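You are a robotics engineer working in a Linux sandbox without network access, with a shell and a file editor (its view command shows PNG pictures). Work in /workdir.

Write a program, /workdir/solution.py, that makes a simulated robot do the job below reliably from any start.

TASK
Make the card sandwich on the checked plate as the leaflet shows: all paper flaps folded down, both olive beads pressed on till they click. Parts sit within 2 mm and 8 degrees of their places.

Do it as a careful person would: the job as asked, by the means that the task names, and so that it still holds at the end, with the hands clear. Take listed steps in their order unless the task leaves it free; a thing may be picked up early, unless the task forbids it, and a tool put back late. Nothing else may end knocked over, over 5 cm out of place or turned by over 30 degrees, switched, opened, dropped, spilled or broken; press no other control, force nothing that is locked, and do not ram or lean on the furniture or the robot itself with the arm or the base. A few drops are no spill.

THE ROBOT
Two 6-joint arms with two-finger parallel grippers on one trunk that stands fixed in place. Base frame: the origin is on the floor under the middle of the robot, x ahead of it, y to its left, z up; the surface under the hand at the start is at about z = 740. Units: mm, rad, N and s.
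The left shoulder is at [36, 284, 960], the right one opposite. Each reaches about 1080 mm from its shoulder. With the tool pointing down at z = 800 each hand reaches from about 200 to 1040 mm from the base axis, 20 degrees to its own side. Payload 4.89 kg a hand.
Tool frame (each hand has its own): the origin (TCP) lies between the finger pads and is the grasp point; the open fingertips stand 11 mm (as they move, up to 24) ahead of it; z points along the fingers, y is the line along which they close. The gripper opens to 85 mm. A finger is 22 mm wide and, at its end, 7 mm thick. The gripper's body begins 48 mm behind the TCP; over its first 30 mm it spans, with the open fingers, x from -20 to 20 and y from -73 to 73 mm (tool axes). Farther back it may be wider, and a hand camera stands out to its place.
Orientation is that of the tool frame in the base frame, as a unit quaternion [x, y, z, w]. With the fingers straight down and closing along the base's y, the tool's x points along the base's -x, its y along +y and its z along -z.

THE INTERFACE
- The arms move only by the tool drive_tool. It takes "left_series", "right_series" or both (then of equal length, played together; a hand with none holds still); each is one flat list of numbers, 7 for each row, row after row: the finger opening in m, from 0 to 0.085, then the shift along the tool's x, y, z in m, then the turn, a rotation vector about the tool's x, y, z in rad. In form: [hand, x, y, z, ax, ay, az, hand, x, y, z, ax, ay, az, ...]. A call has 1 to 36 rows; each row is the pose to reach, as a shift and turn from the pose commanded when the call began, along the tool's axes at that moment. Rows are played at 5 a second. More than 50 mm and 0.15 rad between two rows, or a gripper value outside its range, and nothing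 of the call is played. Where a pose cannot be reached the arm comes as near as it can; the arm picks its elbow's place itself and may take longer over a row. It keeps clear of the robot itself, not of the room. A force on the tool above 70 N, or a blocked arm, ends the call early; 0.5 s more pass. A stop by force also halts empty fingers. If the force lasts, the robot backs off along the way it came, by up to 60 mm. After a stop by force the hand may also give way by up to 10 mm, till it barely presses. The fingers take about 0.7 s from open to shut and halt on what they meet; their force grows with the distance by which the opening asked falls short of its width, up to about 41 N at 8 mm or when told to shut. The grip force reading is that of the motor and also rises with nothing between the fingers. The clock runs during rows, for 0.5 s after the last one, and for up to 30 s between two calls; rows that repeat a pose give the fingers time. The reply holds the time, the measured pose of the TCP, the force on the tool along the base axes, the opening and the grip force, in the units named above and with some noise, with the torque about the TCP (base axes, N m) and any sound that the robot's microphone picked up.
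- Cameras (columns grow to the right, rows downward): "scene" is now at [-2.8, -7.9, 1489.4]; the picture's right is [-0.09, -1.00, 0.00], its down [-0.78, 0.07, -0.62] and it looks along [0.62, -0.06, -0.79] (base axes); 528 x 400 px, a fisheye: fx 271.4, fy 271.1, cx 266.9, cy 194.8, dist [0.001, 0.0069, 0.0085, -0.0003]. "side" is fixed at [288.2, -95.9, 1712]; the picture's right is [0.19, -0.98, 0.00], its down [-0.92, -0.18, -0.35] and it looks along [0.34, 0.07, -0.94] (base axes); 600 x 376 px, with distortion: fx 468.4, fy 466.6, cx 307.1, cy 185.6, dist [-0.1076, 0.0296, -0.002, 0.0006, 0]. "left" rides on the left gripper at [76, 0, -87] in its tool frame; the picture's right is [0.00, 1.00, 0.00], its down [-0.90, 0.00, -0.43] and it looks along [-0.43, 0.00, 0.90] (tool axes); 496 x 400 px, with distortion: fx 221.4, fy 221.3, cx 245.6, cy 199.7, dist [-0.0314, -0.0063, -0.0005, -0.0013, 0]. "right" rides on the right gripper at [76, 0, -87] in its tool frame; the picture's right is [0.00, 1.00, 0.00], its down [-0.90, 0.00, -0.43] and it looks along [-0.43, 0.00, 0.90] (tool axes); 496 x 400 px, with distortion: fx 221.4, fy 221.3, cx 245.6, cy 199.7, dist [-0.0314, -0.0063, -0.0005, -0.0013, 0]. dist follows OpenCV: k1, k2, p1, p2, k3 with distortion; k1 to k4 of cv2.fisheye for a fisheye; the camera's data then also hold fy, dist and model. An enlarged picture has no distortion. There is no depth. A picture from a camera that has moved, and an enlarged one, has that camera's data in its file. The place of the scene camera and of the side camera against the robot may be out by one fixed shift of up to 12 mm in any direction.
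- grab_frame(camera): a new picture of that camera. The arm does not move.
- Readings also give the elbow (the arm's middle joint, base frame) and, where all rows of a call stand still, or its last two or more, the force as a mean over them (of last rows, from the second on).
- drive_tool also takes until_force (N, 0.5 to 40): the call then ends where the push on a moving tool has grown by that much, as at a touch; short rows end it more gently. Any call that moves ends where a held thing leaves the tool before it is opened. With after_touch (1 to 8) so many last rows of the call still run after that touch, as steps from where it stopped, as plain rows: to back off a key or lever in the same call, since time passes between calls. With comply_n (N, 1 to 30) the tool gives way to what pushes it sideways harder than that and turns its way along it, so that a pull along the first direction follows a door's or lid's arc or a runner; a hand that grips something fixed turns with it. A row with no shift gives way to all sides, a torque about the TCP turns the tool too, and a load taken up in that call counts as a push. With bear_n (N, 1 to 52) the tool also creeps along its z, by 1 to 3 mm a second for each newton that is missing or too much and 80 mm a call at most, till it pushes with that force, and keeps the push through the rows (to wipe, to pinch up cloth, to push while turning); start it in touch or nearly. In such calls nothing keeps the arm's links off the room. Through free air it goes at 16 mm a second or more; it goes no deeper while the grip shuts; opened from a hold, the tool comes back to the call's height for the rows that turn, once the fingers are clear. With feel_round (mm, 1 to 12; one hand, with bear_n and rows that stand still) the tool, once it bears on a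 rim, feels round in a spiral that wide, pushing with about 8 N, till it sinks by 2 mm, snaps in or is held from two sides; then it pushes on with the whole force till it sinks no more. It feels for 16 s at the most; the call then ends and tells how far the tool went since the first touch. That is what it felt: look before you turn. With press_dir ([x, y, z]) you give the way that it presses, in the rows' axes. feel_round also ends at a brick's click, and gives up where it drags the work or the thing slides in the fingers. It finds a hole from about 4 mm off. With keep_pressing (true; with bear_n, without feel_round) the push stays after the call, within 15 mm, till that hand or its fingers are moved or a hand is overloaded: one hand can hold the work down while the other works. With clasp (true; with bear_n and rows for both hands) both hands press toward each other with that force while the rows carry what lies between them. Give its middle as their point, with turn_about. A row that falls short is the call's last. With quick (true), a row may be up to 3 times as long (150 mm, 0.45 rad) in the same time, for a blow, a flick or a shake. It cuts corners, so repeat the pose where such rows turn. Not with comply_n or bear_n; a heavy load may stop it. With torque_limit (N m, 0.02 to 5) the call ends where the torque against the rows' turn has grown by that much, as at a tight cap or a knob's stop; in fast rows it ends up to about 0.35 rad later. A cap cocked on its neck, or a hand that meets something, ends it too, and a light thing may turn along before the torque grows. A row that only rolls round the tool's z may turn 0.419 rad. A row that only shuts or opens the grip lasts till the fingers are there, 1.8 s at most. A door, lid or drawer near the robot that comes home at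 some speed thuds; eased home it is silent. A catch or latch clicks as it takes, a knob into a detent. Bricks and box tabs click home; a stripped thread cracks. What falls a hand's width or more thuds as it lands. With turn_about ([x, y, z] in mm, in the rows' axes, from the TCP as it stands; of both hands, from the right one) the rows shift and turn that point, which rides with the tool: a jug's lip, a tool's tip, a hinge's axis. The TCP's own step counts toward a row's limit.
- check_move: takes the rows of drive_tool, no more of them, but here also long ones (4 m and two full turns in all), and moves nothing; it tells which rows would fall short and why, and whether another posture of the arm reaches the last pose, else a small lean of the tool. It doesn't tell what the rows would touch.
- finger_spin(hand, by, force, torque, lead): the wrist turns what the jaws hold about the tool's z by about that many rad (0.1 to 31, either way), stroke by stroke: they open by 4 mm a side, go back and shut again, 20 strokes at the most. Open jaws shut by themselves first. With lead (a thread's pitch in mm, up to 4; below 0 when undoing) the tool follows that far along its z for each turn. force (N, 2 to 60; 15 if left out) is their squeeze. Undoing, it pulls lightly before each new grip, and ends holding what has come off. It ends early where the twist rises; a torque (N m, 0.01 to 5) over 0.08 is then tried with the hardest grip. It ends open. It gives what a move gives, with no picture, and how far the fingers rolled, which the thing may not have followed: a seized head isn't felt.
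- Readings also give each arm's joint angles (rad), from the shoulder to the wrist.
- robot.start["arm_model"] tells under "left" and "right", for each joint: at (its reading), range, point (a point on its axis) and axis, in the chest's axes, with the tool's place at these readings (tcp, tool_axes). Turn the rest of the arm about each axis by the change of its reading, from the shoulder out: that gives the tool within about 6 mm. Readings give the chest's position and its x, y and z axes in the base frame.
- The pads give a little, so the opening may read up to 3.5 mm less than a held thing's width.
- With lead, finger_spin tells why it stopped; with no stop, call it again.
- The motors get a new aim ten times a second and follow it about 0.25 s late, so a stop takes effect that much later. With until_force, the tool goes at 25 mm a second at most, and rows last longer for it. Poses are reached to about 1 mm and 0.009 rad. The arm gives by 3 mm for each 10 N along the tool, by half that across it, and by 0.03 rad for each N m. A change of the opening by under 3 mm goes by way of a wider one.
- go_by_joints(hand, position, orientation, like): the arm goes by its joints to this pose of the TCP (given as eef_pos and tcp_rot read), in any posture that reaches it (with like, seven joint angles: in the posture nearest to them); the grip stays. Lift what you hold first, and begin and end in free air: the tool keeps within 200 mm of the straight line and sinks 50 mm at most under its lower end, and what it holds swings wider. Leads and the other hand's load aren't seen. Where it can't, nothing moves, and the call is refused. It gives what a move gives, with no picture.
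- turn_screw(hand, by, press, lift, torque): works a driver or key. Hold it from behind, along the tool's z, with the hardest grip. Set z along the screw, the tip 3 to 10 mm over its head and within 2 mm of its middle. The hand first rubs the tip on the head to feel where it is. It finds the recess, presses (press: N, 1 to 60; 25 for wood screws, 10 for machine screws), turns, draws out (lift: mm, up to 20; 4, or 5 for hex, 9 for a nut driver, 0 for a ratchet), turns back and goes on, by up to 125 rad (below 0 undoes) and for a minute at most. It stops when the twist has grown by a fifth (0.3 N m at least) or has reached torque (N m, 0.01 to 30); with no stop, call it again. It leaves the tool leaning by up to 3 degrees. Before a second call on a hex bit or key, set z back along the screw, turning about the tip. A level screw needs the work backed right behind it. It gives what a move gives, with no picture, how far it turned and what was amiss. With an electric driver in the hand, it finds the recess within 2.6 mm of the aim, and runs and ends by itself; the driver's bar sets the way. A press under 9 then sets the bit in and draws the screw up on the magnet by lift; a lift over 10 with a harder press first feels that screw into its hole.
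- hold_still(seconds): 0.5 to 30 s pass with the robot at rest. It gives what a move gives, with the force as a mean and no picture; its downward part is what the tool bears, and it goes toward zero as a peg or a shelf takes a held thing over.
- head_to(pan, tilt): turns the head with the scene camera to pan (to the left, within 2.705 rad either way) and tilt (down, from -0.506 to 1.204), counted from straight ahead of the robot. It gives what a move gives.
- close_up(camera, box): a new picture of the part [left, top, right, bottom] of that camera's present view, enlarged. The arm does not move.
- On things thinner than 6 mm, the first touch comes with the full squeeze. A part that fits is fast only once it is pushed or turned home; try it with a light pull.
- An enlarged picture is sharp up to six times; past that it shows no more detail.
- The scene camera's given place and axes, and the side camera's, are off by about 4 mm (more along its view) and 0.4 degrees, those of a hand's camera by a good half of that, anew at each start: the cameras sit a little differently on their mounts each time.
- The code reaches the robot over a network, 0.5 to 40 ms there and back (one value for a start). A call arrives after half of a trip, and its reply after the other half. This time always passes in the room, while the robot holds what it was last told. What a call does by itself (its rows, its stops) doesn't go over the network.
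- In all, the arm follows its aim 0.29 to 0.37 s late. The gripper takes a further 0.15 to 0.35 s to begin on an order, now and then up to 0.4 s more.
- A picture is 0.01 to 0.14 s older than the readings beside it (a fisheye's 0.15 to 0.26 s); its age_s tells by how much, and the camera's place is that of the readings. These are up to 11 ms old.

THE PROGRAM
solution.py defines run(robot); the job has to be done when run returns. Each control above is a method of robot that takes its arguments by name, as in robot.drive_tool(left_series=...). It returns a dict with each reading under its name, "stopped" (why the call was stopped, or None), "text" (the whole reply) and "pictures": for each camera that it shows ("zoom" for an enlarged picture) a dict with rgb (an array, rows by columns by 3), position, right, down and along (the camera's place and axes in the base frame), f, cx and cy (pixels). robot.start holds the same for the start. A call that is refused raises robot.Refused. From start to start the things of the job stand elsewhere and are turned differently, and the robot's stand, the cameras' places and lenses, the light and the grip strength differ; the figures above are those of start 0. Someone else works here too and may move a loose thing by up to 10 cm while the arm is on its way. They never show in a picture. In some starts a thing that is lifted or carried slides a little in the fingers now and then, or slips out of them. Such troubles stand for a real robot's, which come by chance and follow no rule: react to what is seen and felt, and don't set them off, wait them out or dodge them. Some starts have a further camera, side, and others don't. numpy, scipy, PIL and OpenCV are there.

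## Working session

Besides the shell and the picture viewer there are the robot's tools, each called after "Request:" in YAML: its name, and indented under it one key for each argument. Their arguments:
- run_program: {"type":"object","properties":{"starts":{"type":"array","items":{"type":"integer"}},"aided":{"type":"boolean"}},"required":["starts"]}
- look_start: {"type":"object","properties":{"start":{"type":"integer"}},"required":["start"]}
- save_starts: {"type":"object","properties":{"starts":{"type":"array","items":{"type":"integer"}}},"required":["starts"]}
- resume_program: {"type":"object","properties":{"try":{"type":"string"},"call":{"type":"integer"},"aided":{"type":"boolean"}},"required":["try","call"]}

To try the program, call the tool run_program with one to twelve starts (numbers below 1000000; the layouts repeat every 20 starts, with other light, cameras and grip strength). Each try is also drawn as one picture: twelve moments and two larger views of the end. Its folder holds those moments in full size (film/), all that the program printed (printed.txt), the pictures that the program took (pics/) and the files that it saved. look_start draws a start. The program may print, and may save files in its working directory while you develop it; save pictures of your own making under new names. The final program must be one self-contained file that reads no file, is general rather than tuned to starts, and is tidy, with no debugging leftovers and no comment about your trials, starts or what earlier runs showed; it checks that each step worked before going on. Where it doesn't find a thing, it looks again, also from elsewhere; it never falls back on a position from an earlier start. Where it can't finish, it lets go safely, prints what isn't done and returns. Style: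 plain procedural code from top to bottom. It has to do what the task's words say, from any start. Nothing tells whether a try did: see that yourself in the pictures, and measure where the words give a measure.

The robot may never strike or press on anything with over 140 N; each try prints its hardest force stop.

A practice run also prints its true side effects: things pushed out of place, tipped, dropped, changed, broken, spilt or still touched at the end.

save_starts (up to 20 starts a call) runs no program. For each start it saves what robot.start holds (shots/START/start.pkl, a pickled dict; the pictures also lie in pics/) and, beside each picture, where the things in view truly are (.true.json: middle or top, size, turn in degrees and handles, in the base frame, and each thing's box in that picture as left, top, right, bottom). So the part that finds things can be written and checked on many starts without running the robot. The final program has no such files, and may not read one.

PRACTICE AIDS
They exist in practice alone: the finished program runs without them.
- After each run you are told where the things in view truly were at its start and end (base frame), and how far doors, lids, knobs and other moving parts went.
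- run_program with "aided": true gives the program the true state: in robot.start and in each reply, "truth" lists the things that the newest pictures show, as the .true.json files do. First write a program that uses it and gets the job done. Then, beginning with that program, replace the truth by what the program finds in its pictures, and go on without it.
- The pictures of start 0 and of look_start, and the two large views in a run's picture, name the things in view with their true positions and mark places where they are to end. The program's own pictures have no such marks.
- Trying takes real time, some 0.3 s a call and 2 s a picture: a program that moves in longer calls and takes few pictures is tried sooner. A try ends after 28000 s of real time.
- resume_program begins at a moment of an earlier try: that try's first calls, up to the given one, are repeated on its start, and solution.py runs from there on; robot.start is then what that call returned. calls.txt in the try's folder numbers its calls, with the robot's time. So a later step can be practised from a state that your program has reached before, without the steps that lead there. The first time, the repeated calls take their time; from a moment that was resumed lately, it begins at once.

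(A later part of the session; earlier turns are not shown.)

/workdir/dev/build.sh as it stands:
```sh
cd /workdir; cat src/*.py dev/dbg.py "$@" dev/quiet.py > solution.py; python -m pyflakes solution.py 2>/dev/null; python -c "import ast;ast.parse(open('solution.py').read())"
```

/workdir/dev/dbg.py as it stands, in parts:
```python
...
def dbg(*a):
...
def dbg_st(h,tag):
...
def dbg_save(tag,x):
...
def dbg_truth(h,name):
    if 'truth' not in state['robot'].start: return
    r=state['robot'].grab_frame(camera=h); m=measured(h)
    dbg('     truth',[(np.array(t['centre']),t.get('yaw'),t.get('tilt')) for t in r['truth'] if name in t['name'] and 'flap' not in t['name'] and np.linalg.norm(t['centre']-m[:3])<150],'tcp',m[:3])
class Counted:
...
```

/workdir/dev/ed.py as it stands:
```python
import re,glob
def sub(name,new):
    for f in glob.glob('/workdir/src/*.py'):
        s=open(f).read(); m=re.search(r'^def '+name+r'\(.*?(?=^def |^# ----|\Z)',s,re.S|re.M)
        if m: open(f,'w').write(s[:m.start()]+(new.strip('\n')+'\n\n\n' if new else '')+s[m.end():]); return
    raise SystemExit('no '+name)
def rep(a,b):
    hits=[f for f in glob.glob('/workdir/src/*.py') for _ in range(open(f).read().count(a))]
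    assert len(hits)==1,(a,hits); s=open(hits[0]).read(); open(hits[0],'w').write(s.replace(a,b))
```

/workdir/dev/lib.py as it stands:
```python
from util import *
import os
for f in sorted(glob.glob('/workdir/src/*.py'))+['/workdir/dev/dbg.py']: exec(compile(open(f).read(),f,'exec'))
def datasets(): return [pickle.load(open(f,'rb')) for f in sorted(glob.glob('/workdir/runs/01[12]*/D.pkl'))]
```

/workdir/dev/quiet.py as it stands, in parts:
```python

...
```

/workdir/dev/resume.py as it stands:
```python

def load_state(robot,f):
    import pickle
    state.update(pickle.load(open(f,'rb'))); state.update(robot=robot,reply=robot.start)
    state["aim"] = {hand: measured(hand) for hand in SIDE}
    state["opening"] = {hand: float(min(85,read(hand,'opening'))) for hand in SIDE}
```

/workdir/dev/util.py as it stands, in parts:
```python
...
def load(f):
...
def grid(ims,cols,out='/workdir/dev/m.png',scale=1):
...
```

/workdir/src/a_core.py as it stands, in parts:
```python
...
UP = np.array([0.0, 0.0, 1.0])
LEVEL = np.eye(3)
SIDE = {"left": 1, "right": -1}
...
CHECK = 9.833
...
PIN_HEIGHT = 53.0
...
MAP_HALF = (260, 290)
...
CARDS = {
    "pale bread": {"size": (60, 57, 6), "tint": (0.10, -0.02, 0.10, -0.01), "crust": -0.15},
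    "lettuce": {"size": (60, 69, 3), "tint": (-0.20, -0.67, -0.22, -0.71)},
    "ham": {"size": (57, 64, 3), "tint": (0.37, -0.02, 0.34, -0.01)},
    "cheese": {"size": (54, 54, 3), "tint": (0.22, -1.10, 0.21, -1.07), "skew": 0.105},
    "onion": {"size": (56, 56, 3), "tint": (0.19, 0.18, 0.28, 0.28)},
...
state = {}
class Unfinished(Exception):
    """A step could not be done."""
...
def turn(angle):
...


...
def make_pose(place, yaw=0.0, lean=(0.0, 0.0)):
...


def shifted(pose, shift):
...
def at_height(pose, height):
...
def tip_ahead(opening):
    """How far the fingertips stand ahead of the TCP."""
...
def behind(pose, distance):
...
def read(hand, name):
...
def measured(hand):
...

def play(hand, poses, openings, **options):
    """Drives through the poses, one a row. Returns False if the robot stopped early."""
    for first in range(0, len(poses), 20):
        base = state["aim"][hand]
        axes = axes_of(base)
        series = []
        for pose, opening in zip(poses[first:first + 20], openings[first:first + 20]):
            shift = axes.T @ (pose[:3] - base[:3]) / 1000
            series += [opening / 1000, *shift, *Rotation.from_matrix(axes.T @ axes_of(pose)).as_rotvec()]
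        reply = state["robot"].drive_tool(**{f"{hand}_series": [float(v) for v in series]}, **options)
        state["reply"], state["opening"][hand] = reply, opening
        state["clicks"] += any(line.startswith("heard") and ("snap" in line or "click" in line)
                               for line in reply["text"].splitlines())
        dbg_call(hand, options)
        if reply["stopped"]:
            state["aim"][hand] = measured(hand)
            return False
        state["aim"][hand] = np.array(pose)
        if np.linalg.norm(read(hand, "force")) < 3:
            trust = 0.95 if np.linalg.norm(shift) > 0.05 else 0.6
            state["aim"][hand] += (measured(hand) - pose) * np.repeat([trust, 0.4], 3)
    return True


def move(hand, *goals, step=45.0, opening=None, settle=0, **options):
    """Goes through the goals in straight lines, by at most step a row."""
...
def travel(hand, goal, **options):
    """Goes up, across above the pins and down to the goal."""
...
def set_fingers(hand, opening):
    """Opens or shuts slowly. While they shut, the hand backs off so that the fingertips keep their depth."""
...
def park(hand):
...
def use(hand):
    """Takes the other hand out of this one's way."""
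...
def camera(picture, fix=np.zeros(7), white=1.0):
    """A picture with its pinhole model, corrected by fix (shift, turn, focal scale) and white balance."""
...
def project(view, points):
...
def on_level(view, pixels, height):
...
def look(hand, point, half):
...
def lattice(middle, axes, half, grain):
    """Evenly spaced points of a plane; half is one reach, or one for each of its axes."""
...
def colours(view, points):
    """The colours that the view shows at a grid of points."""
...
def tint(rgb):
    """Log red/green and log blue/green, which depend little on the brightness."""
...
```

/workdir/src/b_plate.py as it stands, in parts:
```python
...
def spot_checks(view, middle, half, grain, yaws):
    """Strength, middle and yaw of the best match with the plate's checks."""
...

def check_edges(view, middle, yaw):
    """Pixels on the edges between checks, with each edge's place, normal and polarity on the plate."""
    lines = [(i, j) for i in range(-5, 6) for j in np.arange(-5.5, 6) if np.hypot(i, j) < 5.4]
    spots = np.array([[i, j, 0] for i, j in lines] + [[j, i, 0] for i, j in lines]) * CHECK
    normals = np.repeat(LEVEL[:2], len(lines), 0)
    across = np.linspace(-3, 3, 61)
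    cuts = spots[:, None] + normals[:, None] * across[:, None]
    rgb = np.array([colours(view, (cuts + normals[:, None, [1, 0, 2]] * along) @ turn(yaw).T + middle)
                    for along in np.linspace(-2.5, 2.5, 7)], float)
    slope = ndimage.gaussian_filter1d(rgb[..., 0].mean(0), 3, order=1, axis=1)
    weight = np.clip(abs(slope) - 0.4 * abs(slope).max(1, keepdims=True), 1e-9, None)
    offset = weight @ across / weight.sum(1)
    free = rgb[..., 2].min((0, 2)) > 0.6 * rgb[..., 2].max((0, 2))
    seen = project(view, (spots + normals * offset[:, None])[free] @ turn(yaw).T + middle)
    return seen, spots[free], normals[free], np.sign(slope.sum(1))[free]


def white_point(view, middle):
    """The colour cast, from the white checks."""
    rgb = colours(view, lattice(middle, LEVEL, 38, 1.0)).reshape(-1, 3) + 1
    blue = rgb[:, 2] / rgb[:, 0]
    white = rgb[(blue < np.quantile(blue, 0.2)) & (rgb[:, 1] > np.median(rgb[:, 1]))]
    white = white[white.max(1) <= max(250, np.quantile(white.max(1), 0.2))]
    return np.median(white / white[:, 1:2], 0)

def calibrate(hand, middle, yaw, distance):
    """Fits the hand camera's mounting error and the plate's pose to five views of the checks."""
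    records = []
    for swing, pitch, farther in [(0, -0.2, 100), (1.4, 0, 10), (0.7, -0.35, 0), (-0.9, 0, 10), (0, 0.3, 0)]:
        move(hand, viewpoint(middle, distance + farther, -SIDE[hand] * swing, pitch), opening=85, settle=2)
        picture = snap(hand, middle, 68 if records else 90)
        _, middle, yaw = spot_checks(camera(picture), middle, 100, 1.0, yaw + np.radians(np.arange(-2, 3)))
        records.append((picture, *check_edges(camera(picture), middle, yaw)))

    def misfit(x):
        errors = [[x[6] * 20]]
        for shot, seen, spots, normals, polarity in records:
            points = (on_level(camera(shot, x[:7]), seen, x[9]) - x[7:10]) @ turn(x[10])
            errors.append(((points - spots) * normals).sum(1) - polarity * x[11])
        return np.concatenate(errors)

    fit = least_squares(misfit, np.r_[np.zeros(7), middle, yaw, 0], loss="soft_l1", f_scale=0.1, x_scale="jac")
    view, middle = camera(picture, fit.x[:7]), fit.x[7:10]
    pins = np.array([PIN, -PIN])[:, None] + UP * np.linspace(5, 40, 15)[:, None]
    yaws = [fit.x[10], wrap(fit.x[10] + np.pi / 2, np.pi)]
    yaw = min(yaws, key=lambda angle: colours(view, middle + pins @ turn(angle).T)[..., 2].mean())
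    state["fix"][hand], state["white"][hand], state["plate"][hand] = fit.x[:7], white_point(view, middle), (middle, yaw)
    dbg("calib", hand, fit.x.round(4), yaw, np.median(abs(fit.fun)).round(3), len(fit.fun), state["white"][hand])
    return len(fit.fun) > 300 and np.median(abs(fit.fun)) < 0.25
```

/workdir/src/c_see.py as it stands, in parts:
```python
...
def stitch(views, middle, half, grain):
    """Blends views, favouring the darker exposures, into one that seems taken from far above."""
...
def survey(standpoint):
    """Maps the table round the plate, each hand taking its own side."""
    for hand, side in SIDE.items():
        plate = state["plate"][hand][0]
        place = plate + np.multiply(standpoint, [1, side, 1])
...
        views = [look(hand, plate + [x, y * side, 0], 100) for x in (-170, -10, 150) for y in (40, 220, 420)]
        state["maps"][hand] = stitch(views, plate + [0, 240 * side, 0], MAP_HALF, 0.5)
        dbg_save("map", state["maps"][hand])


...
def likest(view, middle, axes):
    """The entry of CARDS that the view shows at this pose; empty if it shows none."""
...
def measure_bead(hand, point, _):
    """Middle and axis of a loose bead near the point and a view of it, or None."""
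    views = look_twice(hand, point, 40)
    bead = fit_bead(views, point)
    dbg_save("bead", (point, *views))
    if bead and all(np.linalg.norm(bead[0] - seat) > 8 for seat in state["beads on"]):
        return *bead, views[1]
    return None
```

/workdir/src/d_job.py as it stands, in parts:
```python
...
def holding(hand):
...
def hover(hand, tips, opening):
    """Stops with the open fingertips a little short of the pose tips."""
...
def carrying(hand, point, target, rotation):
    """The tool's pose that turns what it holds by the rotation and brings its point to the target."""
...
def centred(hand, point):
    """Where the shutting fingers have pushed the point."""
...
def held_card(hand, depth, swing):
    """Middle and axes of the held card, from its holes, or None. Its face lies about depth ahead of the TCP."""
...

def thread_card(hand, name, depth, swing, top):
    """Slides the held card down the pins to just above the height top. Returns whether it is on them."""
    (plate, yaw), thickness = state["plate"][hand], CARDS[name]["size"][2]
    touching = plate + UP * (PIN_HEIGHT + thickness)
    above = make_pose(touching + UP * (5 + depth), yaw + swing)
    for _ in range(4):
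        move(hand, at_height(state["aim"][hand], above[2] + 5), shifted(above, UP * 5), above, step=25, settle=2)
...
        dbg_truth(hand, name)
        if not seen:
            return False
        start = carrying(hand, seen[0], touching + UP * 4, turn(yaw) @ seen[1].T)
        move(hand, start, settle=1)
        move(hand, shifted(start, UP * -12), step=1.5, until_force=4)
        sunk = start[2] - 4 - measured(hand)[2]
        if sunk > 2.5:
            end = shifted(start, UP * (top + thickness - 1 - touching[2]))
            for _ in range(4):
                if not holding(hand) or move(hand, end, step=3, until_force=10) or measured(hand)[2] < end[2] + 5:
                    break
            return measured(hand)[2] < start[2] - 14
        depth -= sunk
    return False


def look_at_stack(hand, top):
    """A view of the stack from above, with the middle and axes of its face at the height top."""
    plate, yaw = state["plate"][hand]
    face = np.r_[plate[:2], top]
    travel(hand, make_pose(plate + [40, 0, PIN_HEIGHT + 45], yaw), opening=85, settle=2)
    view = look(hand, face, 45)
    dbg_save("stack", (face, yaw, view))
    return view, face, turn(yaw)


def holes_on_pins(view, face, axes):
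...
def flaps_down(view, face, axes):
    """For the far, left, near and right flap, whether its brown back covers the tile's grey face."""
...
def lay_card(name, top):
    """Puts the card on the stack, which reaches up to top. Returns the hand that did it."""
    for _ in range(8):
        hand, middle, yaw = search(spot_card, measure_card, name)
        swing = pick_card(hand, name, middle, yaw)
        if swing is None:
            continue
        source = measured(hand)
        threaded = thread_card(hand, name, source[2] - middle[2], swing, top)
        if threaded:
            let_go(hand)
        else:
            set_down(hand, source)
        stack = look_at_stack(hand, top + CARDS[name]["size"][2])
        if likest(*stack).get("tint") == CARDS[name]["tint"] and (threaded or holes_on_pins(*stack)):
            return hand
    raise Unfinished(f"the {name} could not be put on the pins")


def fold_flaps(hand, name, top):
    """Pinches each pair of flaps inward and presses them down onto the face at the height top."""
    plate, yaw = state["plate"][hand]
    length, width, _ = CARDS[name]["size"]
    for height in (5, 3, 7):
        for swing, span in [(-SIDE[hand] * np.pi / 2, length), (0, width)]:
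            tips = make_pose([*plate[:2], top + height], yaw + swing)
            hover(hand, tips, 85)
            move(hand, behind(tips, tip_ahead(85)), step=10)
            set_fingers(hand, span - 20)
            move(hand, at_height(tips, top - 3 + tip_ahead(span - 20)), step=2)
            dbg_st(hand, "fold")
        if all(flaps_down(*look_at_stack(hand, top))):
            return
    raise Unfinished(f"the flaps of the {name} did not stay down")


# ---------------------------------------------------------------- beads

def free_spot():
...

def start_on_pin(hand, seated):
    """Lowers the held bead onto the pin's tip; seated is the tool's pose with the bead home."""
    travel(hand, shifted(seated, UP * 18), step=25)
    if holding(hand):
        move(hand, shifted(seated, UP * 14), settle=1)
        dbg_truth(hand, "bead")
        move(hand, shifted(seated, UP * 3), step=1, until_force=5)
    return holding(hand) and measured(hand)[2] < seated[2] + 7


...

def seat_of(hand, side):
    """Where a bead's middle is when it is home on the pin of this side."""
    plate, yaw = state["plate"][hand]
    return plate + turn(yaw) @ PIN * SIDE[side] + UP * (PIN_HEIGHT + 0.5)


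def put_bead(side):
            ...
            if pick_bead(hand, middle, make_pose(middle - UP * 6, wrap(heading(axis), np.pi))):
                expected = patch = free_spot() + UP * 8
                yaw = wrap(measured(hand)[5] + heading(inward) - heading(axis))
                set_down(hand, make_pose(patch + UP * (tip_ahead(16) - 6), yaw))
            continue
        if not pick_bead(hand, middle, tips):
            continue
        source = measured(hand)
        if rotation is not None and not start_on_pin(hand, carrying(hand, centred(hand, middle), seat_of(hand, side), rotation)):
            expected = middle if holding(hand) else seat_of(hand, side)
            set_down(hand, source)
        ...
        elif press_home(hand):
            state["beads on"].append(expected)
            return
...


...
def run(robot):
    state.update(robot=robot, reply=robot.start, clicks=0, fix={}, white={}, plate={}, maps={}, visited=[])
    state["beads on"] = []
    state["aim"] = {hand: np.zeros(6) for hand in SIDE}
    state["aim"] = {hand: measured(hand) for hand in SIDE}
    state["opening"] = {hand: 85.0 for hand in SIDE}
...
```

```bash
cd /workdir && tail -32 runs/015*/log.txt | cut -c1-170
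```

```text
[392] grip l [568.   -8.3 769.3] [ -0.01  -0.11 -14.95] tip 745.0 F [-0.2, -0.1, -0.2] op 15.4 37.4  []
[396]      truth [(array([703., -74., 832.]), -106.0, 0)] tcp [703.5 -73.5 851. ]
[399]   call {'until_force': 5} l [703.7 -73.6 841.1] [ -0.34  -0.23 -44.67] tip 816.8 F [-0.8, -0.2, 0.0] op 15.4 37.5  []
[400] press l [703.7 -73.8 839.5] [ -0.36   0.02 -44.56] tip 815.2 F [-3.5, 0.2, 1.2] op 15.4 37.7  []
[401]   call {} l [703.  -74.2 838.4] [ -0.41  -0.08 -44.56] tip 814.1 F [-2.5, 0.2, 2.2] op 15.4 38.4  ['heard: snap']
[401] press l [703.  -74.2 838.4] [ -0.41  -0.08 -44.56] tip 814.1 F [-2.5, 0.2, 2.2] op 15.4 38.4  ['heard: snap']
[404]      truth [(array([703., -74., 819.]), -107.0, 0)] tcp [705.  -73.6 863. ]
[412] blob [ 576.66 -190.61  765.68] [ 574.86 -186.45  749.42] 0.031 [3, 0]
[412] bead [ 575.63 -185.85  747.87    0.16    0.97    0.18] 0.17 0.052
[416] again [-0.29 -1.16]
[416]      truth [(array([ 575., -186.,  748.]), -13.0, 90)] tcp [ 573.4 -186.8  790.2]
[419]   call {'until_force': 4} r [ 577.1 -183.8  765. ] [-0.15  0.17 80.92] tip 741.5 F [0.5, 0.1, -0.7] op 30.1 0.0  []
[422] grip r [ 576.8 -184.7  765.8] [-0.01 -0.16 80.92] tip 741.5 F [-0.3, -0.9, 0.3] op 16.1 33.5  []
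[429]   call {'until_force': 3} r [504.7 -84.3 765.9] [ 0.32 -0.   90.  ] tip 741.6 F [0.1, 0.9, 0.4] op 16.1 33.9 stopped in row 16 (right hand): the force on the tool c
[438] blob [505.05 -84.82 748.18] [502.14 -86.26 749.93] 0.237 [7, 0]
[438] bead [502.85 -85.61 748.33  -0.05   1.     0.08] 0.212 0.035
[443] again [ 0.24 -0.03]
[443]      truth [(array([503., -86., 748.]), 0.0, 90)] tcp [503.2 -66.4 789.9]
[445]   call {'until_force': 4} r [501.  -78.1 766.4] [-30.22  -1.3  -87.23] tip 742.9 F [-0.1, -0.1, 0.1] op 29.9 0.1  []
[449] grip r [501.4 -78.4 767.2] [-29.8   -1.68 -87.32] tip 742.9 F [-0.6, 0.5, 0.0] op 15.4 37.8  []
[454]      truth [(array([703., -74., 819.]), -107.0, 0), (array([726., -95., 832.]), 20.0, 1)] tcp [ 726.3 -114.3  839.1]
[457]   call {'until_force': 5} r [ 726.9 -115.1  828.6] [ 59.93   2.5  -87.66] tip 804.3 F [0.0, 0.0, 0.5] op 15.4 37.8  []
[467] blob [726.17 -95.73 819.24] [726.07 -95.29 823.22] 0.009 [35, 35]
[467] cap [726.1  -95.37 820.05] [ 0.03 -0.08  6.34] 0.074
[470] again [-0.07  0.38]
[470]      truth [(array([703., -74., 819.]), -107.0, 0), (array([726., -95., 821.]), 26.0, 0)] tcp [727.2 -95.3 865. ]
[473]   call {'until_force': 4} r [726.1 -95.9 838. ] [  0.02  -0.26 -44.92] tip 814.5 F [-0.3, -0.8, 0.2] op 29.9 0.1  []
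[477] grip r [726.  -95.9 838.8] [  0.02  -0.26 -44.92] tip 814.5 F [-0.1, -0.1, -0.1] op 15.4 37.3  []
[477] press r [726.1 -95.9 838.5] [  0.02  -0.26 -44.92] tip 814.2 F [0.9, 0.2, 1.7] op 15.4 37.7  []
[478]   call {} r [725.9 -96.  837.6] [ -0.04  -0.11 -44.92] tip 813.3 F [-1.3, -0.2, 4.2] op 15.4 37.9  ['heard: snap']
[478] press r [725.9 -96.  837.6] [ -0.04  -0.11 -44.92] tip 813.3 F [-1.3, -0.2, 4.2] op 15.4 37.9  ['heard: snap']
[481]      truth [(array([703., -74., 819.]), -107.0, 0), (array([725., -96., 819.]), 24.0, 0)] tcp [725.6 -96.1 859.5]
```

```bash
cd /workdir/dev && cat > t5.py <<'E'
_play=play
def play(hand,poses,openings,**o):
    for k in range(0,len(poses),20):
        ok=_play(hand,poses[k:k+20],openings[k:k+20],**o)
        if not ok: return ok
        state['aim'][hand]=np.array(poses[k:k+20][-1])
    return True
def run(robot):
    load_state(robot,'/workdir/runs/013_start5/state_beads.pkl'); h='right'; park('left')
    def e(tag):
        d=measured(h)-state['aim'][h]; print(tag,d[:3].round(1),np.degrees(d[3:]).round(1),end=' ')
    for yaw,p in [(0,[575,-186,850]),(1.4,[575,-186,810]),(0,[800,-300,820]),(-1.5,[600,-100,860]),(0,[575,-186,850]),(1.4,[575,-186,810]),(0,[800,-300,820]),(-1.5,[600,-100,860])]:
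        print('[',end=''); g=make_pose(p,yaw); travel(h,g,settle=2); e('long')
        state['reply']=robot.hold_still(seconds=1.0); e('wait')
        move(h,shifted(g,UP*-3)); e('short'); move(h,shifted(g,UP*-20),step=2.5,until_force=4); e('slow'); print()
dbg_call=lambda *a: None
E
sh build.sh dev/resume.py dev/t5.py
```

```text
(no output)
```

Request:
resume_program:
  try: "013_start5"
  call: 2
  aided: true

```text
start 5: the program ran to its end; ended at 65 s after 33 calls; force stops 0; side effects: none; picture: runs/016_start5/film.png
truly, at the start (base frame, mm): pale bread tile middle [657.0, 65.0, 767.0], turned -90.0 degrees; punched lettuce card middle [833.0, -315.0, 766.0], turned -86.0 degrees; punched ham card middle [833.0, 145.0, 766.0], turned -96.0 degrees; punched cheese card middle [833.0, -210.0, 766.0], turned -82.0 degrees; punched onion card middle [745.0, -315.0, 766.0], turned -93.0 degrees; dark bread tile middle [657.0, -235.0, 767.0], turned -90.0 degrees; punched bacon card middle [745.0, 40.0, 766.0], turned -86.0 degrees; punched tomato card middle [833.0, 40.0, 766.0], turned -96.0 degrees; punched egg card middle [745.0, 145.0, 766.0], turned -82.0 degrees; seeded bread tile middle [745.0, -210.0, 767.0], turned -90.0 degrees; olive bead middle [568.0, -9.0, 750.0], turned -76.0 degrees; olive bead middle [575.0, -186.0, 748.0], turned -13.0 degrees; pale bread tile near flap middle [624.0, 65.0, 775.0], turned to 60.0 degrees (shut 180.0, open 0.0); pale bread tile left flap middle [657.0, 96.0, 775.0], turned to 70.0 degrees (shut 180.0, open 0.0); pale bread tile right flap middle [657.0, 35.0, 775.0], turned to 67.0 degrees (shut 180.0, open 0.0); pale bread tile far flap middle [689.0, 65.0, 775.0], turned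 to 64.0 degrees (shut 180.0, open 0.0)
truly, at the end (base frame, mm): pale bread tile middle [657.0, 65.0, 767.0], turned -90.0 degrees; punched lettuce card middle [833.0, -315.0, 766.0], turned -86.0 degrees; punched ham card middle [833.0, 145.0, 766.0], turned -96.0 degrees; punched cheese card middle [833.0, -210.0, 766.0], turned -82.0 degrees; punched onion card middle [745.0, -315.0, 766.0], turned -93.0 degrees; dark bread tile middle [657.0, -235.0, 767.0], turned -90.0 degrees; punched bacon card middle [745.0, 40.0, 766.0], turned -86.0 degrees; punched tomato card middle [833.0, 40.0, 766.0], turned -96.0 degrees; punched egg card middle [745.0, 145.0, 766.0], turned -82.0 degrees; seeded bread tile middle [745.0, -210.0, 767.0], turned -90.0 degrees; olive bead middle [568.0, -9.0, 750.0], turned -76.0 degrees; olive bead middle [575.0, -186.0, 748.0], turned -13.0 degrees; dark bread tile left flap middle [657.0, -204.0, 775.0], turned to 70.0 degrees (shut 180.0, open 0.0); checked plate middle [715.0, -85.0, 786.0], turned -90.0 degrees; dark bread tile near flap middle [624.0, -235.0, 775.0], turned to 60.0 degrees (shut 180.0, open 0.0); pale bread tile right flap middle [657.0, 35.0, 775.0], turned to 67.0 degrees (shut 180.0, open 0.0)
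truly, parts that move: pale bread tile near flap turns from 180 (shut) to 0 (open) degrees: 60 at the start, 60 to 60 on the way, 60 at the end; pale bread tile left flap turns from 180 (shut) to 0 (open) degrees: 70 at the start, 70 to 70 on the way, 70 at the end; pale bread tile right flap turns from 180 (shut) to 0 (open) degrees: 67 at the start, 67 to 67 on the way, 67 at the end; pale bread tile far flap turns from 180 (shut) to 0 (open) degrees: 64 at the start, 64 to 64 on the way, 64 at the end; dark bread tile right flap turns from 180 (shut) to 0 (open) degrees: 67 at the start, 67 to 67 on the way, 67 at the end; dark bread tile near flap turns from 180 (shut) to 0 (open) degrees: 60 at the start, 60 to 60 on the way, 60 at the end; dark bread tile far flap turns from 180 (shut) to 0 (open) degrees: 64 at the start, 64 to 64 on the way, 64 at the end; dark bread tile left flap turns from 180 (shut) to 0 (open) degrees: 70 at the start, 70 to 70 on the way, 70 at the end
```

```bash
cd /workdir && cat runs/016*/log.txt | cut -c1-190
```

```text
[long [ 1.4 -0.8  0.6] [ 0.  -0.   0.1] wait [ 1.3 -0.8  0.6] [ 0.  -0.   0.1] short [ 0.2 -0.9  0.6] [ 0. -0.  0.] slow [-0.2 -0.1  0.6] [ 0. -0.  0.] 
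[long [-1.3  0.4  0.2] [ 0.2 -0.  -0. ] wait [-1.4  0.4  0.2] [ 0.2 -0.  -0. ] short [-0.3  0.4  0.2] [ 0.2 -0.  -0. ] slow [-0.2  0.4 -0.1] [ 0.2 -0.  -0. ] 
[long [ 0.   0.3 -0.4] [0.1 0.1 0. ] wait [ 0.   0.4 -0.2] [ 0.1 -0.   0. ] short [ 0.   0.4 -0.3] [0.1 0.1 0. ] slow [-0.1 -0.3  0.7] [0.1 0.1 0. ] 
[long [-0.3  0.4  0.1] [-0.2 -0.1  0.2] wait [-0.3  0.4  0.1] [-0.2 -0.1  0.2] short [-0.4  0.5  0.2] [-0.2 -0.1  0.2] slow [-0.3  0.6  0.5] [-0.2 -0.1  0.2] 
[long [0.1 0.5 0.2] [-0.1 -0.1  0. ] wait [0.1 0.6 0.2] [-0.1 -0.1  0. ] short [0.2 0.6 0.2] [-0.1 -0.1  0. ] slow [0.  0.6 0.7] [-0.1 -0.1  0. ] 
[long [0.6 1.4 0. ] [ 0. -0. -0.] wait [0.4 1.4 0. ] [ 0. -0. -0.] short [ 0.2  0.3 -0.2] [ 0. -0. -0.] slow [-0.2  0.4 -0.7] [ 0. -0. -0.] 
[long [ 0.  -0.2 -0.8] [ 0.1 -0.2  0. ] wait [-0.1 -0.1 -0.7] [ 0.1 -0.2  0. ] short [ 0.2 -0.2  0. ] [ 0.1 -0.2  0. ] slow [ 0.2 -0.3  0. ] [ 0.1 -0.2  0. ] 
[long [1.2 0.1 0.5] [-0.2 -0.   0.1] wait [1.2 0.  0.6] [-0.2 -0.   0.1] short [ 1.2  0.1 -0.5] [-0.2 -0.   0.1] slow [-0.5  0.4  0.9] [-0.2 -0.   0.1] 
```

```bash
cd /workdir/dev && python - <<'E'
from ed import *
rep('''        if reply["stopped"]:
            state["aim"][hand] = measured(hand)
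            return False
        state["aim"][hand] = np.array(pose)
        if np.linalg.norm(read(hand, "force")) < 3:
            trust = 0.95 if np.linalg.norm(shift) > 0.05 else 0.6
            state["aim"][hand] += (measured(hand) - pose) * np.repeat([trust, 0.4], 3)
    return True
''','''        track_aim(hand, pose)
        if reply["stopped"]:
            return False
    return True
''')
rep('''def play(hand, poses,''','''def track_aim(hand, goal):
    """Keeps up the commanded pose, which rows count from. After a stop it is averaged anew from the readings."""
    if state["reply"]["stopped"] or np.linalg.norm(read(hand, "eef_pos") - goal[:3]) > 6:
        state["aim"][hand], state["readings"][hand] = measured(hand), 1
        return
    state["aim"][hand] = np.array(goal)
    if np.linalg.norm(read(hand, "force")) < 2:
        state["readings"][hand] += 1
        state["aim"][hand] += (measured(hand) - goal) / min(state["readings"][hand], 10)


def play(hand, poses,''')
rep('''    state["beads on"] = []
''','''    state["beads on"] = []
    state["readings"] = {hand: 10 for hand in SIDE}
''')
E
sed -i "s/^    state\[\"opening\"\]/    state['readings']={h:3 for h in SIDE}\n&/" resume.py
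cat > t6.py <<'E'
def run(robot):
    load_state(robot,'/workdir/runs/013_start5/state_beads.pkl'); h='right'; park('left')
    g=make_pose([715-66-11-5,-85,756+24]); travel(h,g,opening=10)
    for k in range(6): move(h,shifted(g,[4+2*k,0,0]),step=1); dbg_st(h,'push')
    move(h,g); park(h)
    print([t for t in robot.close_up(camera='scene',box=[250,150,290,190])['truth'] if 'plate' in t['name']])
E
sh build.sh dev/resume.py dev/t6.py
```

```text
(no output)
```

Request:
resume_program:
  try: "013_start5"
  call: 2
  aided: true

```text
start 5: the program ran to its end; ended at 16 s after 11 calls; force stops 0; side effects: none; picture: runs/017_start5/film.png
truly, at the start (base frame, mm): pale bread tile middle [657.0, 65.0, 767.0], turned -90.0 degrees; punched lettuce card middle [833.0, -315.0, 766.0], turned -86.0 degrees; punched ham card middle [833.0, 145.0, 766.0], turned -96.0 degrees; punched cheese card middle [833.0, -210.0, 766.0], turned -82.0 degrees; punched onion card middle [745.0, -315.0, 766.0], turned -93.0 degrees; dark bread tile middle [657.0, -235.0, 767.0], turned -90.0 degrees; punched bacon card middle [745.0, 40.0, 766.0], turned -86.0 degrees; punched tomato card middle [833.0, 40.0, 766.0], turned -96.0 degrees; punched egg card middle [745.0, 145.0, 766.0], turned -82.0 degrees; seeded bread tile middle [745.0, -210.0, 767.0], turned -90.0 degrees; olive bead middle [568.0, -9.0, 750.0], turned -76.0 degrees; olive bead middle [575.0, -186.0, 748.0], turned -13.0 degrees; pale bread tile near flap middle [624.0, 65.0, 775.0], turned to 60.0 degrees (shut 180.0, open 0.0); pale bread tile left flap middle [657.0, 96.0, 775.0], turned to 70.0 degrees (shut 180.0, open 0.0); pale bread tile right flap middle [657.0, 35.0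, 775.0], turned to 67.0 degrees (shut 180.0, open 0.0); pale bread tile far flap middle [689.0, 65.0, 775.0], turned to 64.0 degrees (shut 180.0, open 0.0)
truly, at the end (base frame, mm): pale bread tile middle [657.0, 65.0, 767.0], turned -90.0 degrees; punched lettuce card middle [833.0, -315.0, 766.0], turned -86.0 degrees; punched ham card middle [833.0, 145.0, 766.0], turned -96.0 degrees; punched cheese card middle [833.0, -210.0, 766.0], turned -82.0 degrees; punched onion card middle [745.0, -315.0, 766.0], turned -93.0 degrees; dark bread tile middle [657.0, -235.0, 767.0], turned -90.0 degrees; punched bacon card middle [745.0, 40.0, 766.0], turned -86.0 degrees; punched tomato card middle [833.0, 40.0, 766.0], turned -96.0 degrees; punched egg card middle [745.0, 145.0, 766.0], turned -82.0 degrees; seeded bread tile middle [745.0, -210.0, 767.0], turned -90.0 degrees; olive bead middle [568.0, -9.0, 750.0], turned -76.0 degrees; olive bead middle [575.0, -186.0, 748.0], turned -13.0 degrees; dark bread tile near flap middle [624.0, -235.0, 775.0], turned to 60.0 degrees (shut 180.0, open 0.0); dark bread tile right flap middle [657.0, -265.0, 775.0], turned to 67.0 degrees (shut 180.0, open 0.0); dark bread tile left flap middle [657.0, -204.0, 775.0], turned to 70.0 degrees (shut 180.0, open 0.0); dark bread tile far flap middle [690.0, -235.0, 775.0], turned to 64.0 degrees (shut 180.0, open 0.0)
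truly, parts that move: pale bread tile near flap turns from 180 (shut) to 0 (open) degrees: 60 at the start, 60 to 60 on the way, 60 at the end; pale bread tile left flap turns from 180 (shut) to 0 (open) degrees: 70 at the start, 70 to 70 on the way, 70 at the end; pale bread tile right flap turns from 180 (shut) to 0 (open) degrees: 67 at the start, 67 to 67 on the way, 67 at the end; pale bread tile far flap turns from 180 (shut) to 0 (open) degrees: 64 at the start, 64 to 64 on the way, 64 at the end; dark bread tile right flap turns from 180 (shut) to 0 (open) degrees: 67 at the start, 67 to 67 on the way, 67 at the end; dark bread tile near flap turns from 180 (shut) to 0 (open) degrees: 60 at the start, 60 to 60 on the way, 60 at the end; dark bread tile far flap turns from 180 (shut) to 0 (open) degrees: 64 at the start, 64 to 64 on the way, 64 at the end; dark bread tile left flap turns from 180 (shut) to 0 (open) degrees: 70 at the start, 70 to 70 on the way, 70 at the end
```

```bash
cd /workdir && cat runs/017*/log.txt | cut -c1-190
```

```text
[6] push r [636.5 -85.4 780.9] [ 0.   -0.11  0.  ] tip 756.8 F [0.2, -0.3, 0.6] op 9.4 0.0  []
[7] push r [638.3 -85.7 778.8] [ 0.   -0.11  0.  ] tip 754.7 F [-0.4, 0.4, 0.2] op 9.4 0.0  []
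[8] push r [639.9 -84.5 779.9] [ 0. -0.  0.] tip 755.8 F [-3.4, 0.6, -0.1] op 9.4 0.3  []
[10] push r [642.2 -85.5 780.4] [ 0.   -0.11  0.  ] tip 756.2 F [-2.2, -0.6, 0.8] op 10.1 0.9  []
[11] push r [644.8 -85.1 780.3] [ 0.   -0.11  0.  ] tip 756.1 F [-4.2, 0.0, 0.7] op 10.1 0.0  []
[12] push r [646.4 -84.7 780.3] [ 0.   -0.11  0.  ] tip 756.2 F [-2.6, 0.4, 0.9] op 9.4 0.1  []
[]
```

```bash
cd /workdir/dev && sed -i 's/state\["plate"\]\[\(hand\|side\|"left"\)\]/state["plate"]/g' ../src/*.py && python - <<'E'
from ed import *
sub('check_edges','''
def check_edges(view, middle, yaw):
    """Pixels on the visible edges between checks, with each edge's place, normal and polarity on the plate."""
    lines = [(i, j) for i in range(-5, 6) for j in np.arange(-5.5, 6) if np.hypot(i, j) < 5.6]
    spots = np.array([[i, j, 0] for i, j in lines] + [[j, i, 0] for i, j in lines]) * CHECK
    normals = np.repeat(LEVEL[:2], len(lines), 0)
    across = np.linspace(-3, 3, 61)
    cuts = spots[:, None] + normals[:, None] * across[:, None]
    rgb = np.array([colours(view, (cuts + normals[:, None, [1, 0, 2]] * along) @ turn(yaw).T + middle)
                    for along in np.linspace(-2.5, 2.5, 7)], float)
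    slope = ndimage.gaussian_filter1d(rgb[..., 0].mean(0), 3, order=1, axis=1)
    weight = np.clip(abs(slope) - 0.4 * abs(slope).max(1, keepdims=True), 1e-9, None)
    offset = weight @ across / weight.sum(1)
    blue = tint(rgb.mean(0)) @ [-1, 1]
    free = (rgb[..., 2].min((0, 2)) > 0.6 * rgb[..., 2].max((0, 2))) & (abs(blue[:, 0] - blue[:, -1]) > 0.12)
    seen = project(view, (spots + normals * offset[:, None])[free] @ turn(yaw).T + middle)
    return seen, spots[free], normals[free], np.sign(slope.sum(1))[free]


def edge_errors(view, edges, middle, yaw):
    """How far each seen edge lies from where a plate at this pose has it."""
    seen, spots, normals, _ = edges
    return (((on_level(view, seen, middle[2]) - middle) @ turn(yaw) - spots) * normals).sum(1)
''')
rep('records.append((picture, *check_edges(camera(picture), middle, yaw)))','records.append((picture, check_edges(camera(picture), middle, yaw)))')
rep('''        errors = [[x[6] * 20]]
        for shot, seen, spots, normals, polarity in records:
            points = (on_level(camera(shot, x[:7]), seen, x[9]) - x[7:10]) @ turn(x[10])
            errors.append(((points - spots) * normals).sum(1) - polarity * x[11])
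        return np.concatenate(errors)
''','''        errors = [edge_errors(camera(shot, x[:7]), edges, x[7:10], x[10]) - edges[3] * x[11] for shot, edges in records]
        return np.concatenate([*errors, [x[6] * 20]])
''')
open('/workdir/src/b_plate.py','a').write('''def refine_plate(view, middle, yaw, leeway):
    """Updates the plate's pose, if the view shows it within leeway of this one."""
    edges = check_edges(view, middle, yaw)
    if len(edges[0]) < 20:
        dbg("track few", len(edges[0]))
        return False
    fit = least_squares(lambda x: edge_errors(view, edges, middle + [x[0], x[1], 0], yaw + x[2] / 50),
                        np.zeros(3), loss="soft_l1", f_scale=0.1)
    dbg("track", leeway, middle + [*fit.x[:2], 0] - state["plate"][0], np.degrees(yaw + fit.x[2] / 50), len(fit.fun), (abs(fit.fun) < 0.4).sum())
    if abs(fit.x).max() > leeway or (abs(fit.fun) < 0.4).sum() < max(20, 0.55 * len(fit.fun)):
        return False
    state["plate"] = middle + [*fit.x[:2], 0], yaw + fit.x[2] / 50
    return True


def plate_in_place(hand):
    """Whether the loose plate is still where it was, judged from where the hand is now."""
    return refine_plate(look(hand, state["plate"][0], 70), *state["plate"], 1.5)


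def follow_plate(hand):
    """Finds the plate again from straight above, and returns that view."""
    middle, yaw = state["plate"]
    for height, half in [(100, 70), (200, 170), (100, 70), (300, 250), (130, 75)]:
        travel(hand, make_pose(middle + [70, 0, height]), step=35, settle=2)
        view = look(hand, middle, half)
        strength, spot, angle = spot_checks(view, middle, half + 20, 2.0, yaw + np.radians(np.arange(-44, 45, 2)))
        near = np.linalg.norm(spot - middle) < 12
        dbg("follow", strength, spot - middle, angle)
        if strength > 0.03:
            middle = spot
            if near and half < 100 and refine_plate(view, spot, angle, 2.5):
                return view
    raise Unfinished("the plate was lost from sight")


''')
rep('''        plate = state["plate"][0]
        place = plate + np.multiply(standpoint, [1, side, 1])
        travel(use(hand), make_pose(place), opening=85, settle=2)
        views = [look(hand, plate + [x, y * side, 0], 100) for x in (-170, -10, 150) for y in (40, 220, 420)]
        state["maps"][hand] = stitch(views, plate + [0, 240 * side, 0], MAP_HALF, 0.5)
''','''        travel(use(hand), make_pose(centre + np.multiply(standpoint, [1, side, 1])), opening=85, settle=2)
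        views = [look(hand, centre + [x, y * side, 0], 100) for x in (-170, -10, 150) for y in (40, 220, 420)]
        state["maps"][hand] = stitch(views, centre + [0, 240 * side, 0], MAP_HALF, 0.5)
''')
rep('''each hand taking its own side."""
''','''each hand taking its own side."""
    centre = state["centre"]
''')
rep('point[1] > state["plate"][0][1]','point[1] > state["centre"][1]')
rep('lattice(state["plate"][0] + [-185','lattice(state["centre"] + [-185')
rep('''    top = state["plate"][0][2]
''','''    state["centre"] = state["plate"][0]
    top = state["centre"][2]
''')
rep('plate={}, ','')
sub('thread_card','''
def thread_card(hand, thickness, depth, swing, top):
    """Slides the held card down the pins to just above the height top. Returns whether it is on them."""
    for _ in range(5):
        plate, yaw = state["plate"]
        above = make_pose(plate + UP * (PIN_HEIGHT + thickness + depth + 6), yaw + swing)
        if state["aim"][hand][2] < above[2] + 5:
            move(hand, at_height(state["aim"][hand], above[2] + 5), step=25)
        if holding(hand):
            move(hand, above, step=25, settle=2)
        seen = holding(hand) and held_card(hand, depth, swing)
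        dbg_truth(hand, "")
        if not seen:
            return False
        if not plate_in_place(hand):
            follow_plate(hand)
            continue
        plate, yaw = state["plate"]
        touching = carrying(hand, seen[0], plate + UP * (PIN_HEIGHT + thickness), turn(yaw) @ seen[1].T)
        move(hand, shifted(touching, UP * 4))
        move(hand, shifted(touching, UP * -8), step=1.5, until_force=4)
        sunk = touching[2] - measured(hand)[2]
        if sunk > 2.5:
            end = shifted(touching, UP * (top + 3 - plate[2] - PIN_HEIGHT))
            for _ in range(4):
                if not holding(hand) or move(hand, end, step=3, until_force=10) or measured(hand)[2] < end[2] + 5:
                    break
            return measured(hand)[2] < touching[2] - 8
        depth -= sunk
    return False
''')
sub('look_at_stack','''
def look_at_stack(hand, top):
    """A view of the stack from above, with the middle and axes of its face at the height top."""
    view = follow_plate(hand)
    plate, yaw = state["plate"]
    dbg_save("stack", (np.r_[plate[:2], top], yaw, view))
    return view, np.r_[plate[:2], top], turn(yaw)
''')
sub('fold_flaps','''
def fold_flaps(hand, name, top):
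    """Pinches each pair of flaps inward and presses them down onto the face at the height top."""
    length, width, _ = CARDS[name]["size"]
    for height in (5, 5, 3, 7):
        for swing, span in [(0, width), (-SIDE[hand] * np.pi / 2, length)]:
            plate, yaw = state["plate"]
            tips = make_pose([*plate[:2], top + height], yaw + swing)
            hover(hand, at_height(tips, plate[2] + PIN_HEIGHT - 15), 85)
            if not plate_in_place(hand):
                break
            move(hand, behind(tips, tip_ahead(85)), step=10)
            set_fingers(hand, span - 20)
            move(hand, at_height(tips, top - 3 + tip_ahead(span - 20)), step=2)
            dbg_st(hand, "fold")
        if all(flaps_down(*look_at_stack(hand, top))):
            return
    raise Unfinished(f"the flaps of the {name} did not stay down")
''')
rep('thread_card(hand, name, source','thread_card(hand, thickness, source')
rep('top + CARDS[name]["size"][2])','top + thickness)')
rep('''Returns the hand that did it."""
''','''Returns the hand that did it."""
    thickness = CARDS[name]["size"][2]
''')
rep('''        if likest(*stack)''','''        dbg("flaps", "crust" in CARDS[name] and flaps_down(*stack), holes_on_pins(*stack))
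        if likest(*stack)''')
sub('start_on_pin','''
def start_on_pin(hand, side, middle, rotation):
    """Turns the held bead upright by the rotation and lowers it over the pin's tip."""
    grip = carrying(hand, centred(hand, middle), np.zeros(3), rotation)
    for _ in range(3):
        travel(hand, shifted(grip, seat_of(side) + UP * 16), step=25, settle=2)
        if not holding(hand):
            return False
        if plate_in_place(hand):
            seated = shifted(grip, seat_of(side))
            dbg_truth(hand, "bead")
            move(hand, shifted(seated, UP * 13), shifted(seated, UP * 3), step=1, until_force=5)
            return holding(hand) and measured(hand)[2] < seated[2] + 7
        follow_plate(hand)
    return False
''')
rep('start_on_pin(hand, carrying(hand, centred(hand, middle), seat_of(hand, side), rotation))','start_on_pin(hand, side, middle, rotation)')
rep('state["beads on"].append(expected)','state["beads on"].append(side)')
rep('bead[0] - seat) > 8 for seat in','bead[0] - seat_of(side)) > 8 for side in')
E
sed -i 's/seat_of(hand, side)/seat_of(side)/g' ../src/*.py; sed -i "s/-m\[:3\])<150/-m[:3])<60/" dbg.py; sh build.sh
```

```text
(no output)
```

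Request:
run_program:
  starts: [29]

```text
start 29: the program ran to its end; ended at 419 s after 297 calls; force stops 0; side effects: none; picture: runs/018_start29/film.png
truly, at the start (base frame, mm): pale bread tile middle [557.0, 65.0, 767.0], turned -90.0 degrees; punched lettuce card middle [733.0, -315.0, 766.0], turned -86.0 degrees; punched ham card middle [733.0, 145.0, 766.0], turned -96.0 degrees; punched cheese card middle [733.0, -210.0, 766.0], turned -82.0 degrees; punched onion card middle [645.0, -315.0, 766.0], turned -93.0 degrees; dark bread tile middle [557.0, -235.0, 767.0], turned -90.0 degrees; punched bacon card middle [645.0, 40.0, 766.0], turned -86.0 degrees; punched tomato card middle [733.0, 40.0, 766.0], turned -96.0 degrees; punched egg card middle [645.0, 145.0, 766.0], turned -82.0 degrees; seeded bread tile middle [645.0, -210.0, 767.0], turned -90.0 degrees; olive bead middle [789.0, -254.0, 750.0], turned 93.0 degrees; olive bead middle [810.0, -50.0, 749.0], turned 108.0 degrees; dark bread tile right flap middle [557.0, -266.0, 775.0], turned to 67.0 degrees (shut 180.0, open 0.0); dark bread tile near flap middle [524.0, -235.0, 775.0], turned to 60.0 degrees (shut 180.0, open 0.0); dark bread tile far flap middle [590.0, -235.0, 775.0], turned to 64.0 degrees (shut 180.0, open 0.0); dark bread tile left flap middle [557.0, -204.0, 775.0], turned to 70.0 degrees (shut 180.0, open 0.0)
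truly, at the end (base frame, mm): pale bread tile middle [616.0, -85.0, 769.0], turned -90.0 degrees; punched lettuce card middle [616.0, -85.0, 774.0], turned -90.0 degrees; punched ham card middle [615.0, -84.0, 777.0], turned -90.0 degrees; punched cheese card middle [615.0, -84.0, 780.0], turned -90.0 degrees; punched onion card middle [616.0, -84.0, 783.0], turned -90.0 degrees; dark bread tile middle [616.0, -84.0, 788.0], turned -90.0 degrees; punched bacon card middle [615.0, -85.0, 793.0], turned -89.0 degrees; punched tomato card middle [616.0, -85.0, 796.0], turned -89.0 degrees; punched egg card middle [615.0, -85.0, 799.0], turned -90.0 degrees; seeded bread tile middle [616.0, -84.0, 804.0], turned -90.0 degrees; olive bead middle [789.0, -254.0, 750.0], turned 93.0 degrees; olive bead middle [810.0, -50.0, 749.0], turned 108.0 degrees; dark bread tile far flap middle [641.0, -84.0, 791.0], turned to 180.0 degrees (shut 180.0, open 0.0); dark bread tile right flap middle [616.0, -108.0, 791.0], turned to 180.0 degrees (shut 180.0, open 0.0); pale bread tile far flap middle [641.0, -85.0, 772.0], turned to 180.0 degrees (shut 180.0, open 0.0); pale bread tile right flap middle [616.0, -109.0, 772.0], turned to 180.0 degrees (shut 180.0, open 0.0)
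truly, parts that move: dark bread tile right flap turns from 180 (shut) to 0 (open) degrees: 67 at the start, 66.9 to 180 on the way, 180 at the end; dark bread tile near flap turns from 180 (shut) to 0 (open) degrees: 60 at the start, 60 to 180 on the way, 180 at the end; dark bread tile far flap turns from 180 (shut) to 0 (open) degrees: 64 at the start, 64 to 180 on the way, 180 at the end; dark bread tile left flap turns from 180 (shut) to 0 (open) degrees: 70 at the start, 69.8 to 180 on the way, 180 at the end; pale bread tile right flap turns from 180 (shut) to 0 (open) degrees: 67 at the start, 67 to 180 on the way, 180 at the end; pale bread tile far flap turns from 180 (shut) to 0 (open) degrees: 64 at the start, 64 to 180 on the way, 180 at the end; pale bread tile near flap turns from 180 (shut) to 0 (open) degrees: 60 at the start, 60 to 180 on the way, 180 at the end; pale bread tile left flap turns from 180 (shut) to 0 (open) degrees: 70 at the start, 69.9 to 180 on the way, 180 at the end
solution.py", line 140, in play
    reply = state["robot"].drive_tool(**{f"{hand}_series": [float(v) for v in series]}, **options)
  File "solution.py", line 991, in g
    def g(**kw): s.n+=1; return f(**kw)
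                                ~^^^^^^
           ~~~~~~~~~~~~^^
Refused: row 1 steps farther than a row can; nothing moved
f(**kw)
                                ~^^^^^^
           ~~~~~~~~~~~~^^
Refused: row 1 steps farther than a row can; nothing moved
```

```bash
cd /workdir && grep -e track -e follow -e held -e flaps -e stopped -e ==== runs/018*/log.txt | cut -c1-110 | sed 's/^\[[0-9]*\] //; s/np\.//g' | tr -s ' ' | tr '\n' '|' | sed 's/=====/\n/g'
```

```text
 pale bread|held [-0.6 -0.8 -0. ] [-0. 0.] 31.113|track 1.5 [-0.36 -0.03 0. ] 0.182 81 73|follow 0.081 [-0.13 -1.22 0. ] 0.003|track 2.5 [ 0.21 -0.44 0. ] 0.165 81 81|flaps [False_, False_, False_, False_] False|track 1.5 [0.24 0.33 0. ] 0.155 62 59|track 1.5 [-0.48 -0.08 0. ] 0.17 92 87|follow 0.086 [ 0.19 -0.1 0. ] 0.003|track 2.5 [ 0.57 -0.11 0. ] 0.166 119 101|
 lettuce|held [ 0.08 0.47 -0.32] [0.21 1.14] 30.689|track 1.5 [0.11 0.63 0. ] -0.028 69 64|follow 0.08 [-0.74 -0.08 0. ] -0.0|track 2.5 [-0.3 0.25 0. ] -0.04 114 108|flaps False False|
 ham|held [0. 0.01 0.11] [ 0.11 -0.38] 31.254|track 1.5 [ 0.05 -0.51 0. ] 0.415 50 50|follow 0.083 [-0.15 -1.09 0. ] 0.007|track 2.5 [ 0.22 -0.44 0. ] 0.214 97 91|flaps False True|
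 cheese|held [ 0.23 0.62 -0.12] [0.39 0.35] 30.986|track 1.5 [0.05 0.6 0. ] -0.035 64 59|follow 0.079 [-0.53 -0.35 0. ] -0.001|track 2.5 [-0.2 -0.05 0. ] -0.131 111 103|flaps False True|
 onion|held [-0.29 0.52 0.23] [-0.3 -0.76] 31.396|track 1.5 [0.53 0.15 0. ] -0.068 68 66|follow 0.081 [-0.89 -0.94 0. ] -0.001|track 2.5 [-0.28 -0.06 0. ] -0.074 103 101|flaps False True|
 dark bread|held [-0.48 0.49 0.35] [ 0.21 -1.12] 31.537|track 1.5 [-0.19 0.42 0. ] -0.079 43 43|follow 0.06 [-0.3 0.85 0. ] -0.001|track 2.5 [-0.21 -0.6 0. ] -0.111 67 67|flaps [False_, False_, False_, False_] True|track 1.5 [ 0.78 -0.12 0. ] -0.097 52 49|track 1.5 [-0.44 0.78 0. ] -0.072 66 66|follow 0.087 [-1.34 -2.4 0. ] -0.001|track 2.5 [ 0.07 -0.66 0. ] -0.099 85 83|
 bacon|held [ 0.1 -0.11 -0.11] [-0.63 0.38] 30.974|track 1.5 [ 0.18 -0.32 0. ] 0.1 47 47|follow 0.07 [-1.29 -0.47 0. ] 0.002|track 2.5 [-0.2 -0.03 0. ] 0.136 63 63|flaps False True|
 tomato|held [-0.3 -0.1 0. ] [ 0.52 -0. ] 31.114|track 1.5 [0.32 0.06 0. ] 0.124 52 52|follow 0.072 [-1.45 -1.07 0. ] 0.002|track 2.5 [-0.21 -0.28 0. ] 0.132 62 59|flaps False True|
 egg|held [0.7 0.13 0.35] [-0.2 -1.13] 31.537|track 1.5 [0.06 0.51 0. ] 0.144 46 46|follow 0.068 [-1.05 -0.66 0. ] 0.003|track 2.5 [-0.2 -0.43 0. ] 0.128 64 64|flaps False True|
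 seeded bread|held [ 0.19 0.58 -0.22] [-0.21 0.75] 30.831|track 1.5 [0.38 0.57 0. ] -0.079 48 48|follow 0.053 [-0.38 -0.77 0. ] -0.001|track 2.5 [-0.41 -0.14 0. ] -0.084 66 63|flaps False True|
 bead left| call {'until_force': 4} r [ 789.4 -253.7 775.5] [ 0.14 -0.08 30.13] tip 752.0 F [0.1, -0.2, 1.2] op 3|
```

```bash
cd /workdir && wc -l src/*.py; grep -A30 CHECKPOINT runs/018*/log.txt | cut -c1-200 | grep -v '\^'; cd dev; cat > sv.py <<'E'
from lib import *
S=pickle.load(open(glob.glob(f'/workdir/runs/{sys.argv[1]}*/saved.pkl')[0],'rb')); tag=sys.argv[2]
vs=[v for t,x in S if t==tag for v in (x if isinstance(x,tuple) else (x,)) if isinstance(v,dict)]
print(len(vs)); vs=eval('vs['+sys.argv[3]+']')
grid([v['rgb'].astype('f4').clip(0,255)[::-1,::-1] for v in vs],int(sys.argv[4]),scale=float(sys.argv[5]))
E
python sv.py 018 bead : 4 .6
```

```text
  275 src/a_core.py
  126 src/b_plate.py
  236 src/c_see.py
  331 src/d_job.py
  968 total
[397] CHECKPOINT beads 279
[397] ===== bead left
[400] blob [ 778.2  -254.74  764.73] [ 789.38 -253.36  750.3 ] 0.263 [30, 29]
[400] cap [ 789.12 -253.54  749.74] [-0.25 -0.17  8.94] 0.193
[403] again [-0.31  0.13]
[405]   call {'until_force': 4} r [ 789.4 -253.7  775.5] [ 0.14 -0.08 30.13] tip 752.0 F [0.1, -0.2, 1.2] op 30.3 0.2 stopped in row 10 (right hand): the force on the tool changed by as much as was as
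[416] blob [ 789.12 -253.54  749.74] [ 792.51 -254.73  744.39] 0.013 [32, 32]
[416] cap [ 793.2  -255.15  742.89] [ 0.69 -0.42  8.  ] 0.045
[418] again [-1.38 -2.27]
[419]   call {'until_force': 4} l [ 731.1 -205.   874.4] [-0.71 -1.01 -2.64] tip 850.9 F [-1.1, -0.4, -0.2] op 29.9 0.1  []
Traceback (most recent call last):
  File "solution.py", line 1002, in run
    try: _run(Counted(robot))
  File "solution.py", line 964, in run
    make_sandwich()
  File "solution.py", line 952, in make_sandwich
    put_bead(side)
  File "solution.py", line 915, in put_bead
    if not pick_bead(hand, middle, tips):
  File "solution.py", line 844, in pick_bead
    return grasp(hand, tips, 16, 12)
  File "solution.py", line 653, in grasp
    if not move(hand, behind(goal, 20), goal, step=2.5, until_force=4):
  File "solution.py", line 161, in move
    return play(hand, poses, [opening] * len(poses), **options)
  File "solution.py", line 140, in play
4
```

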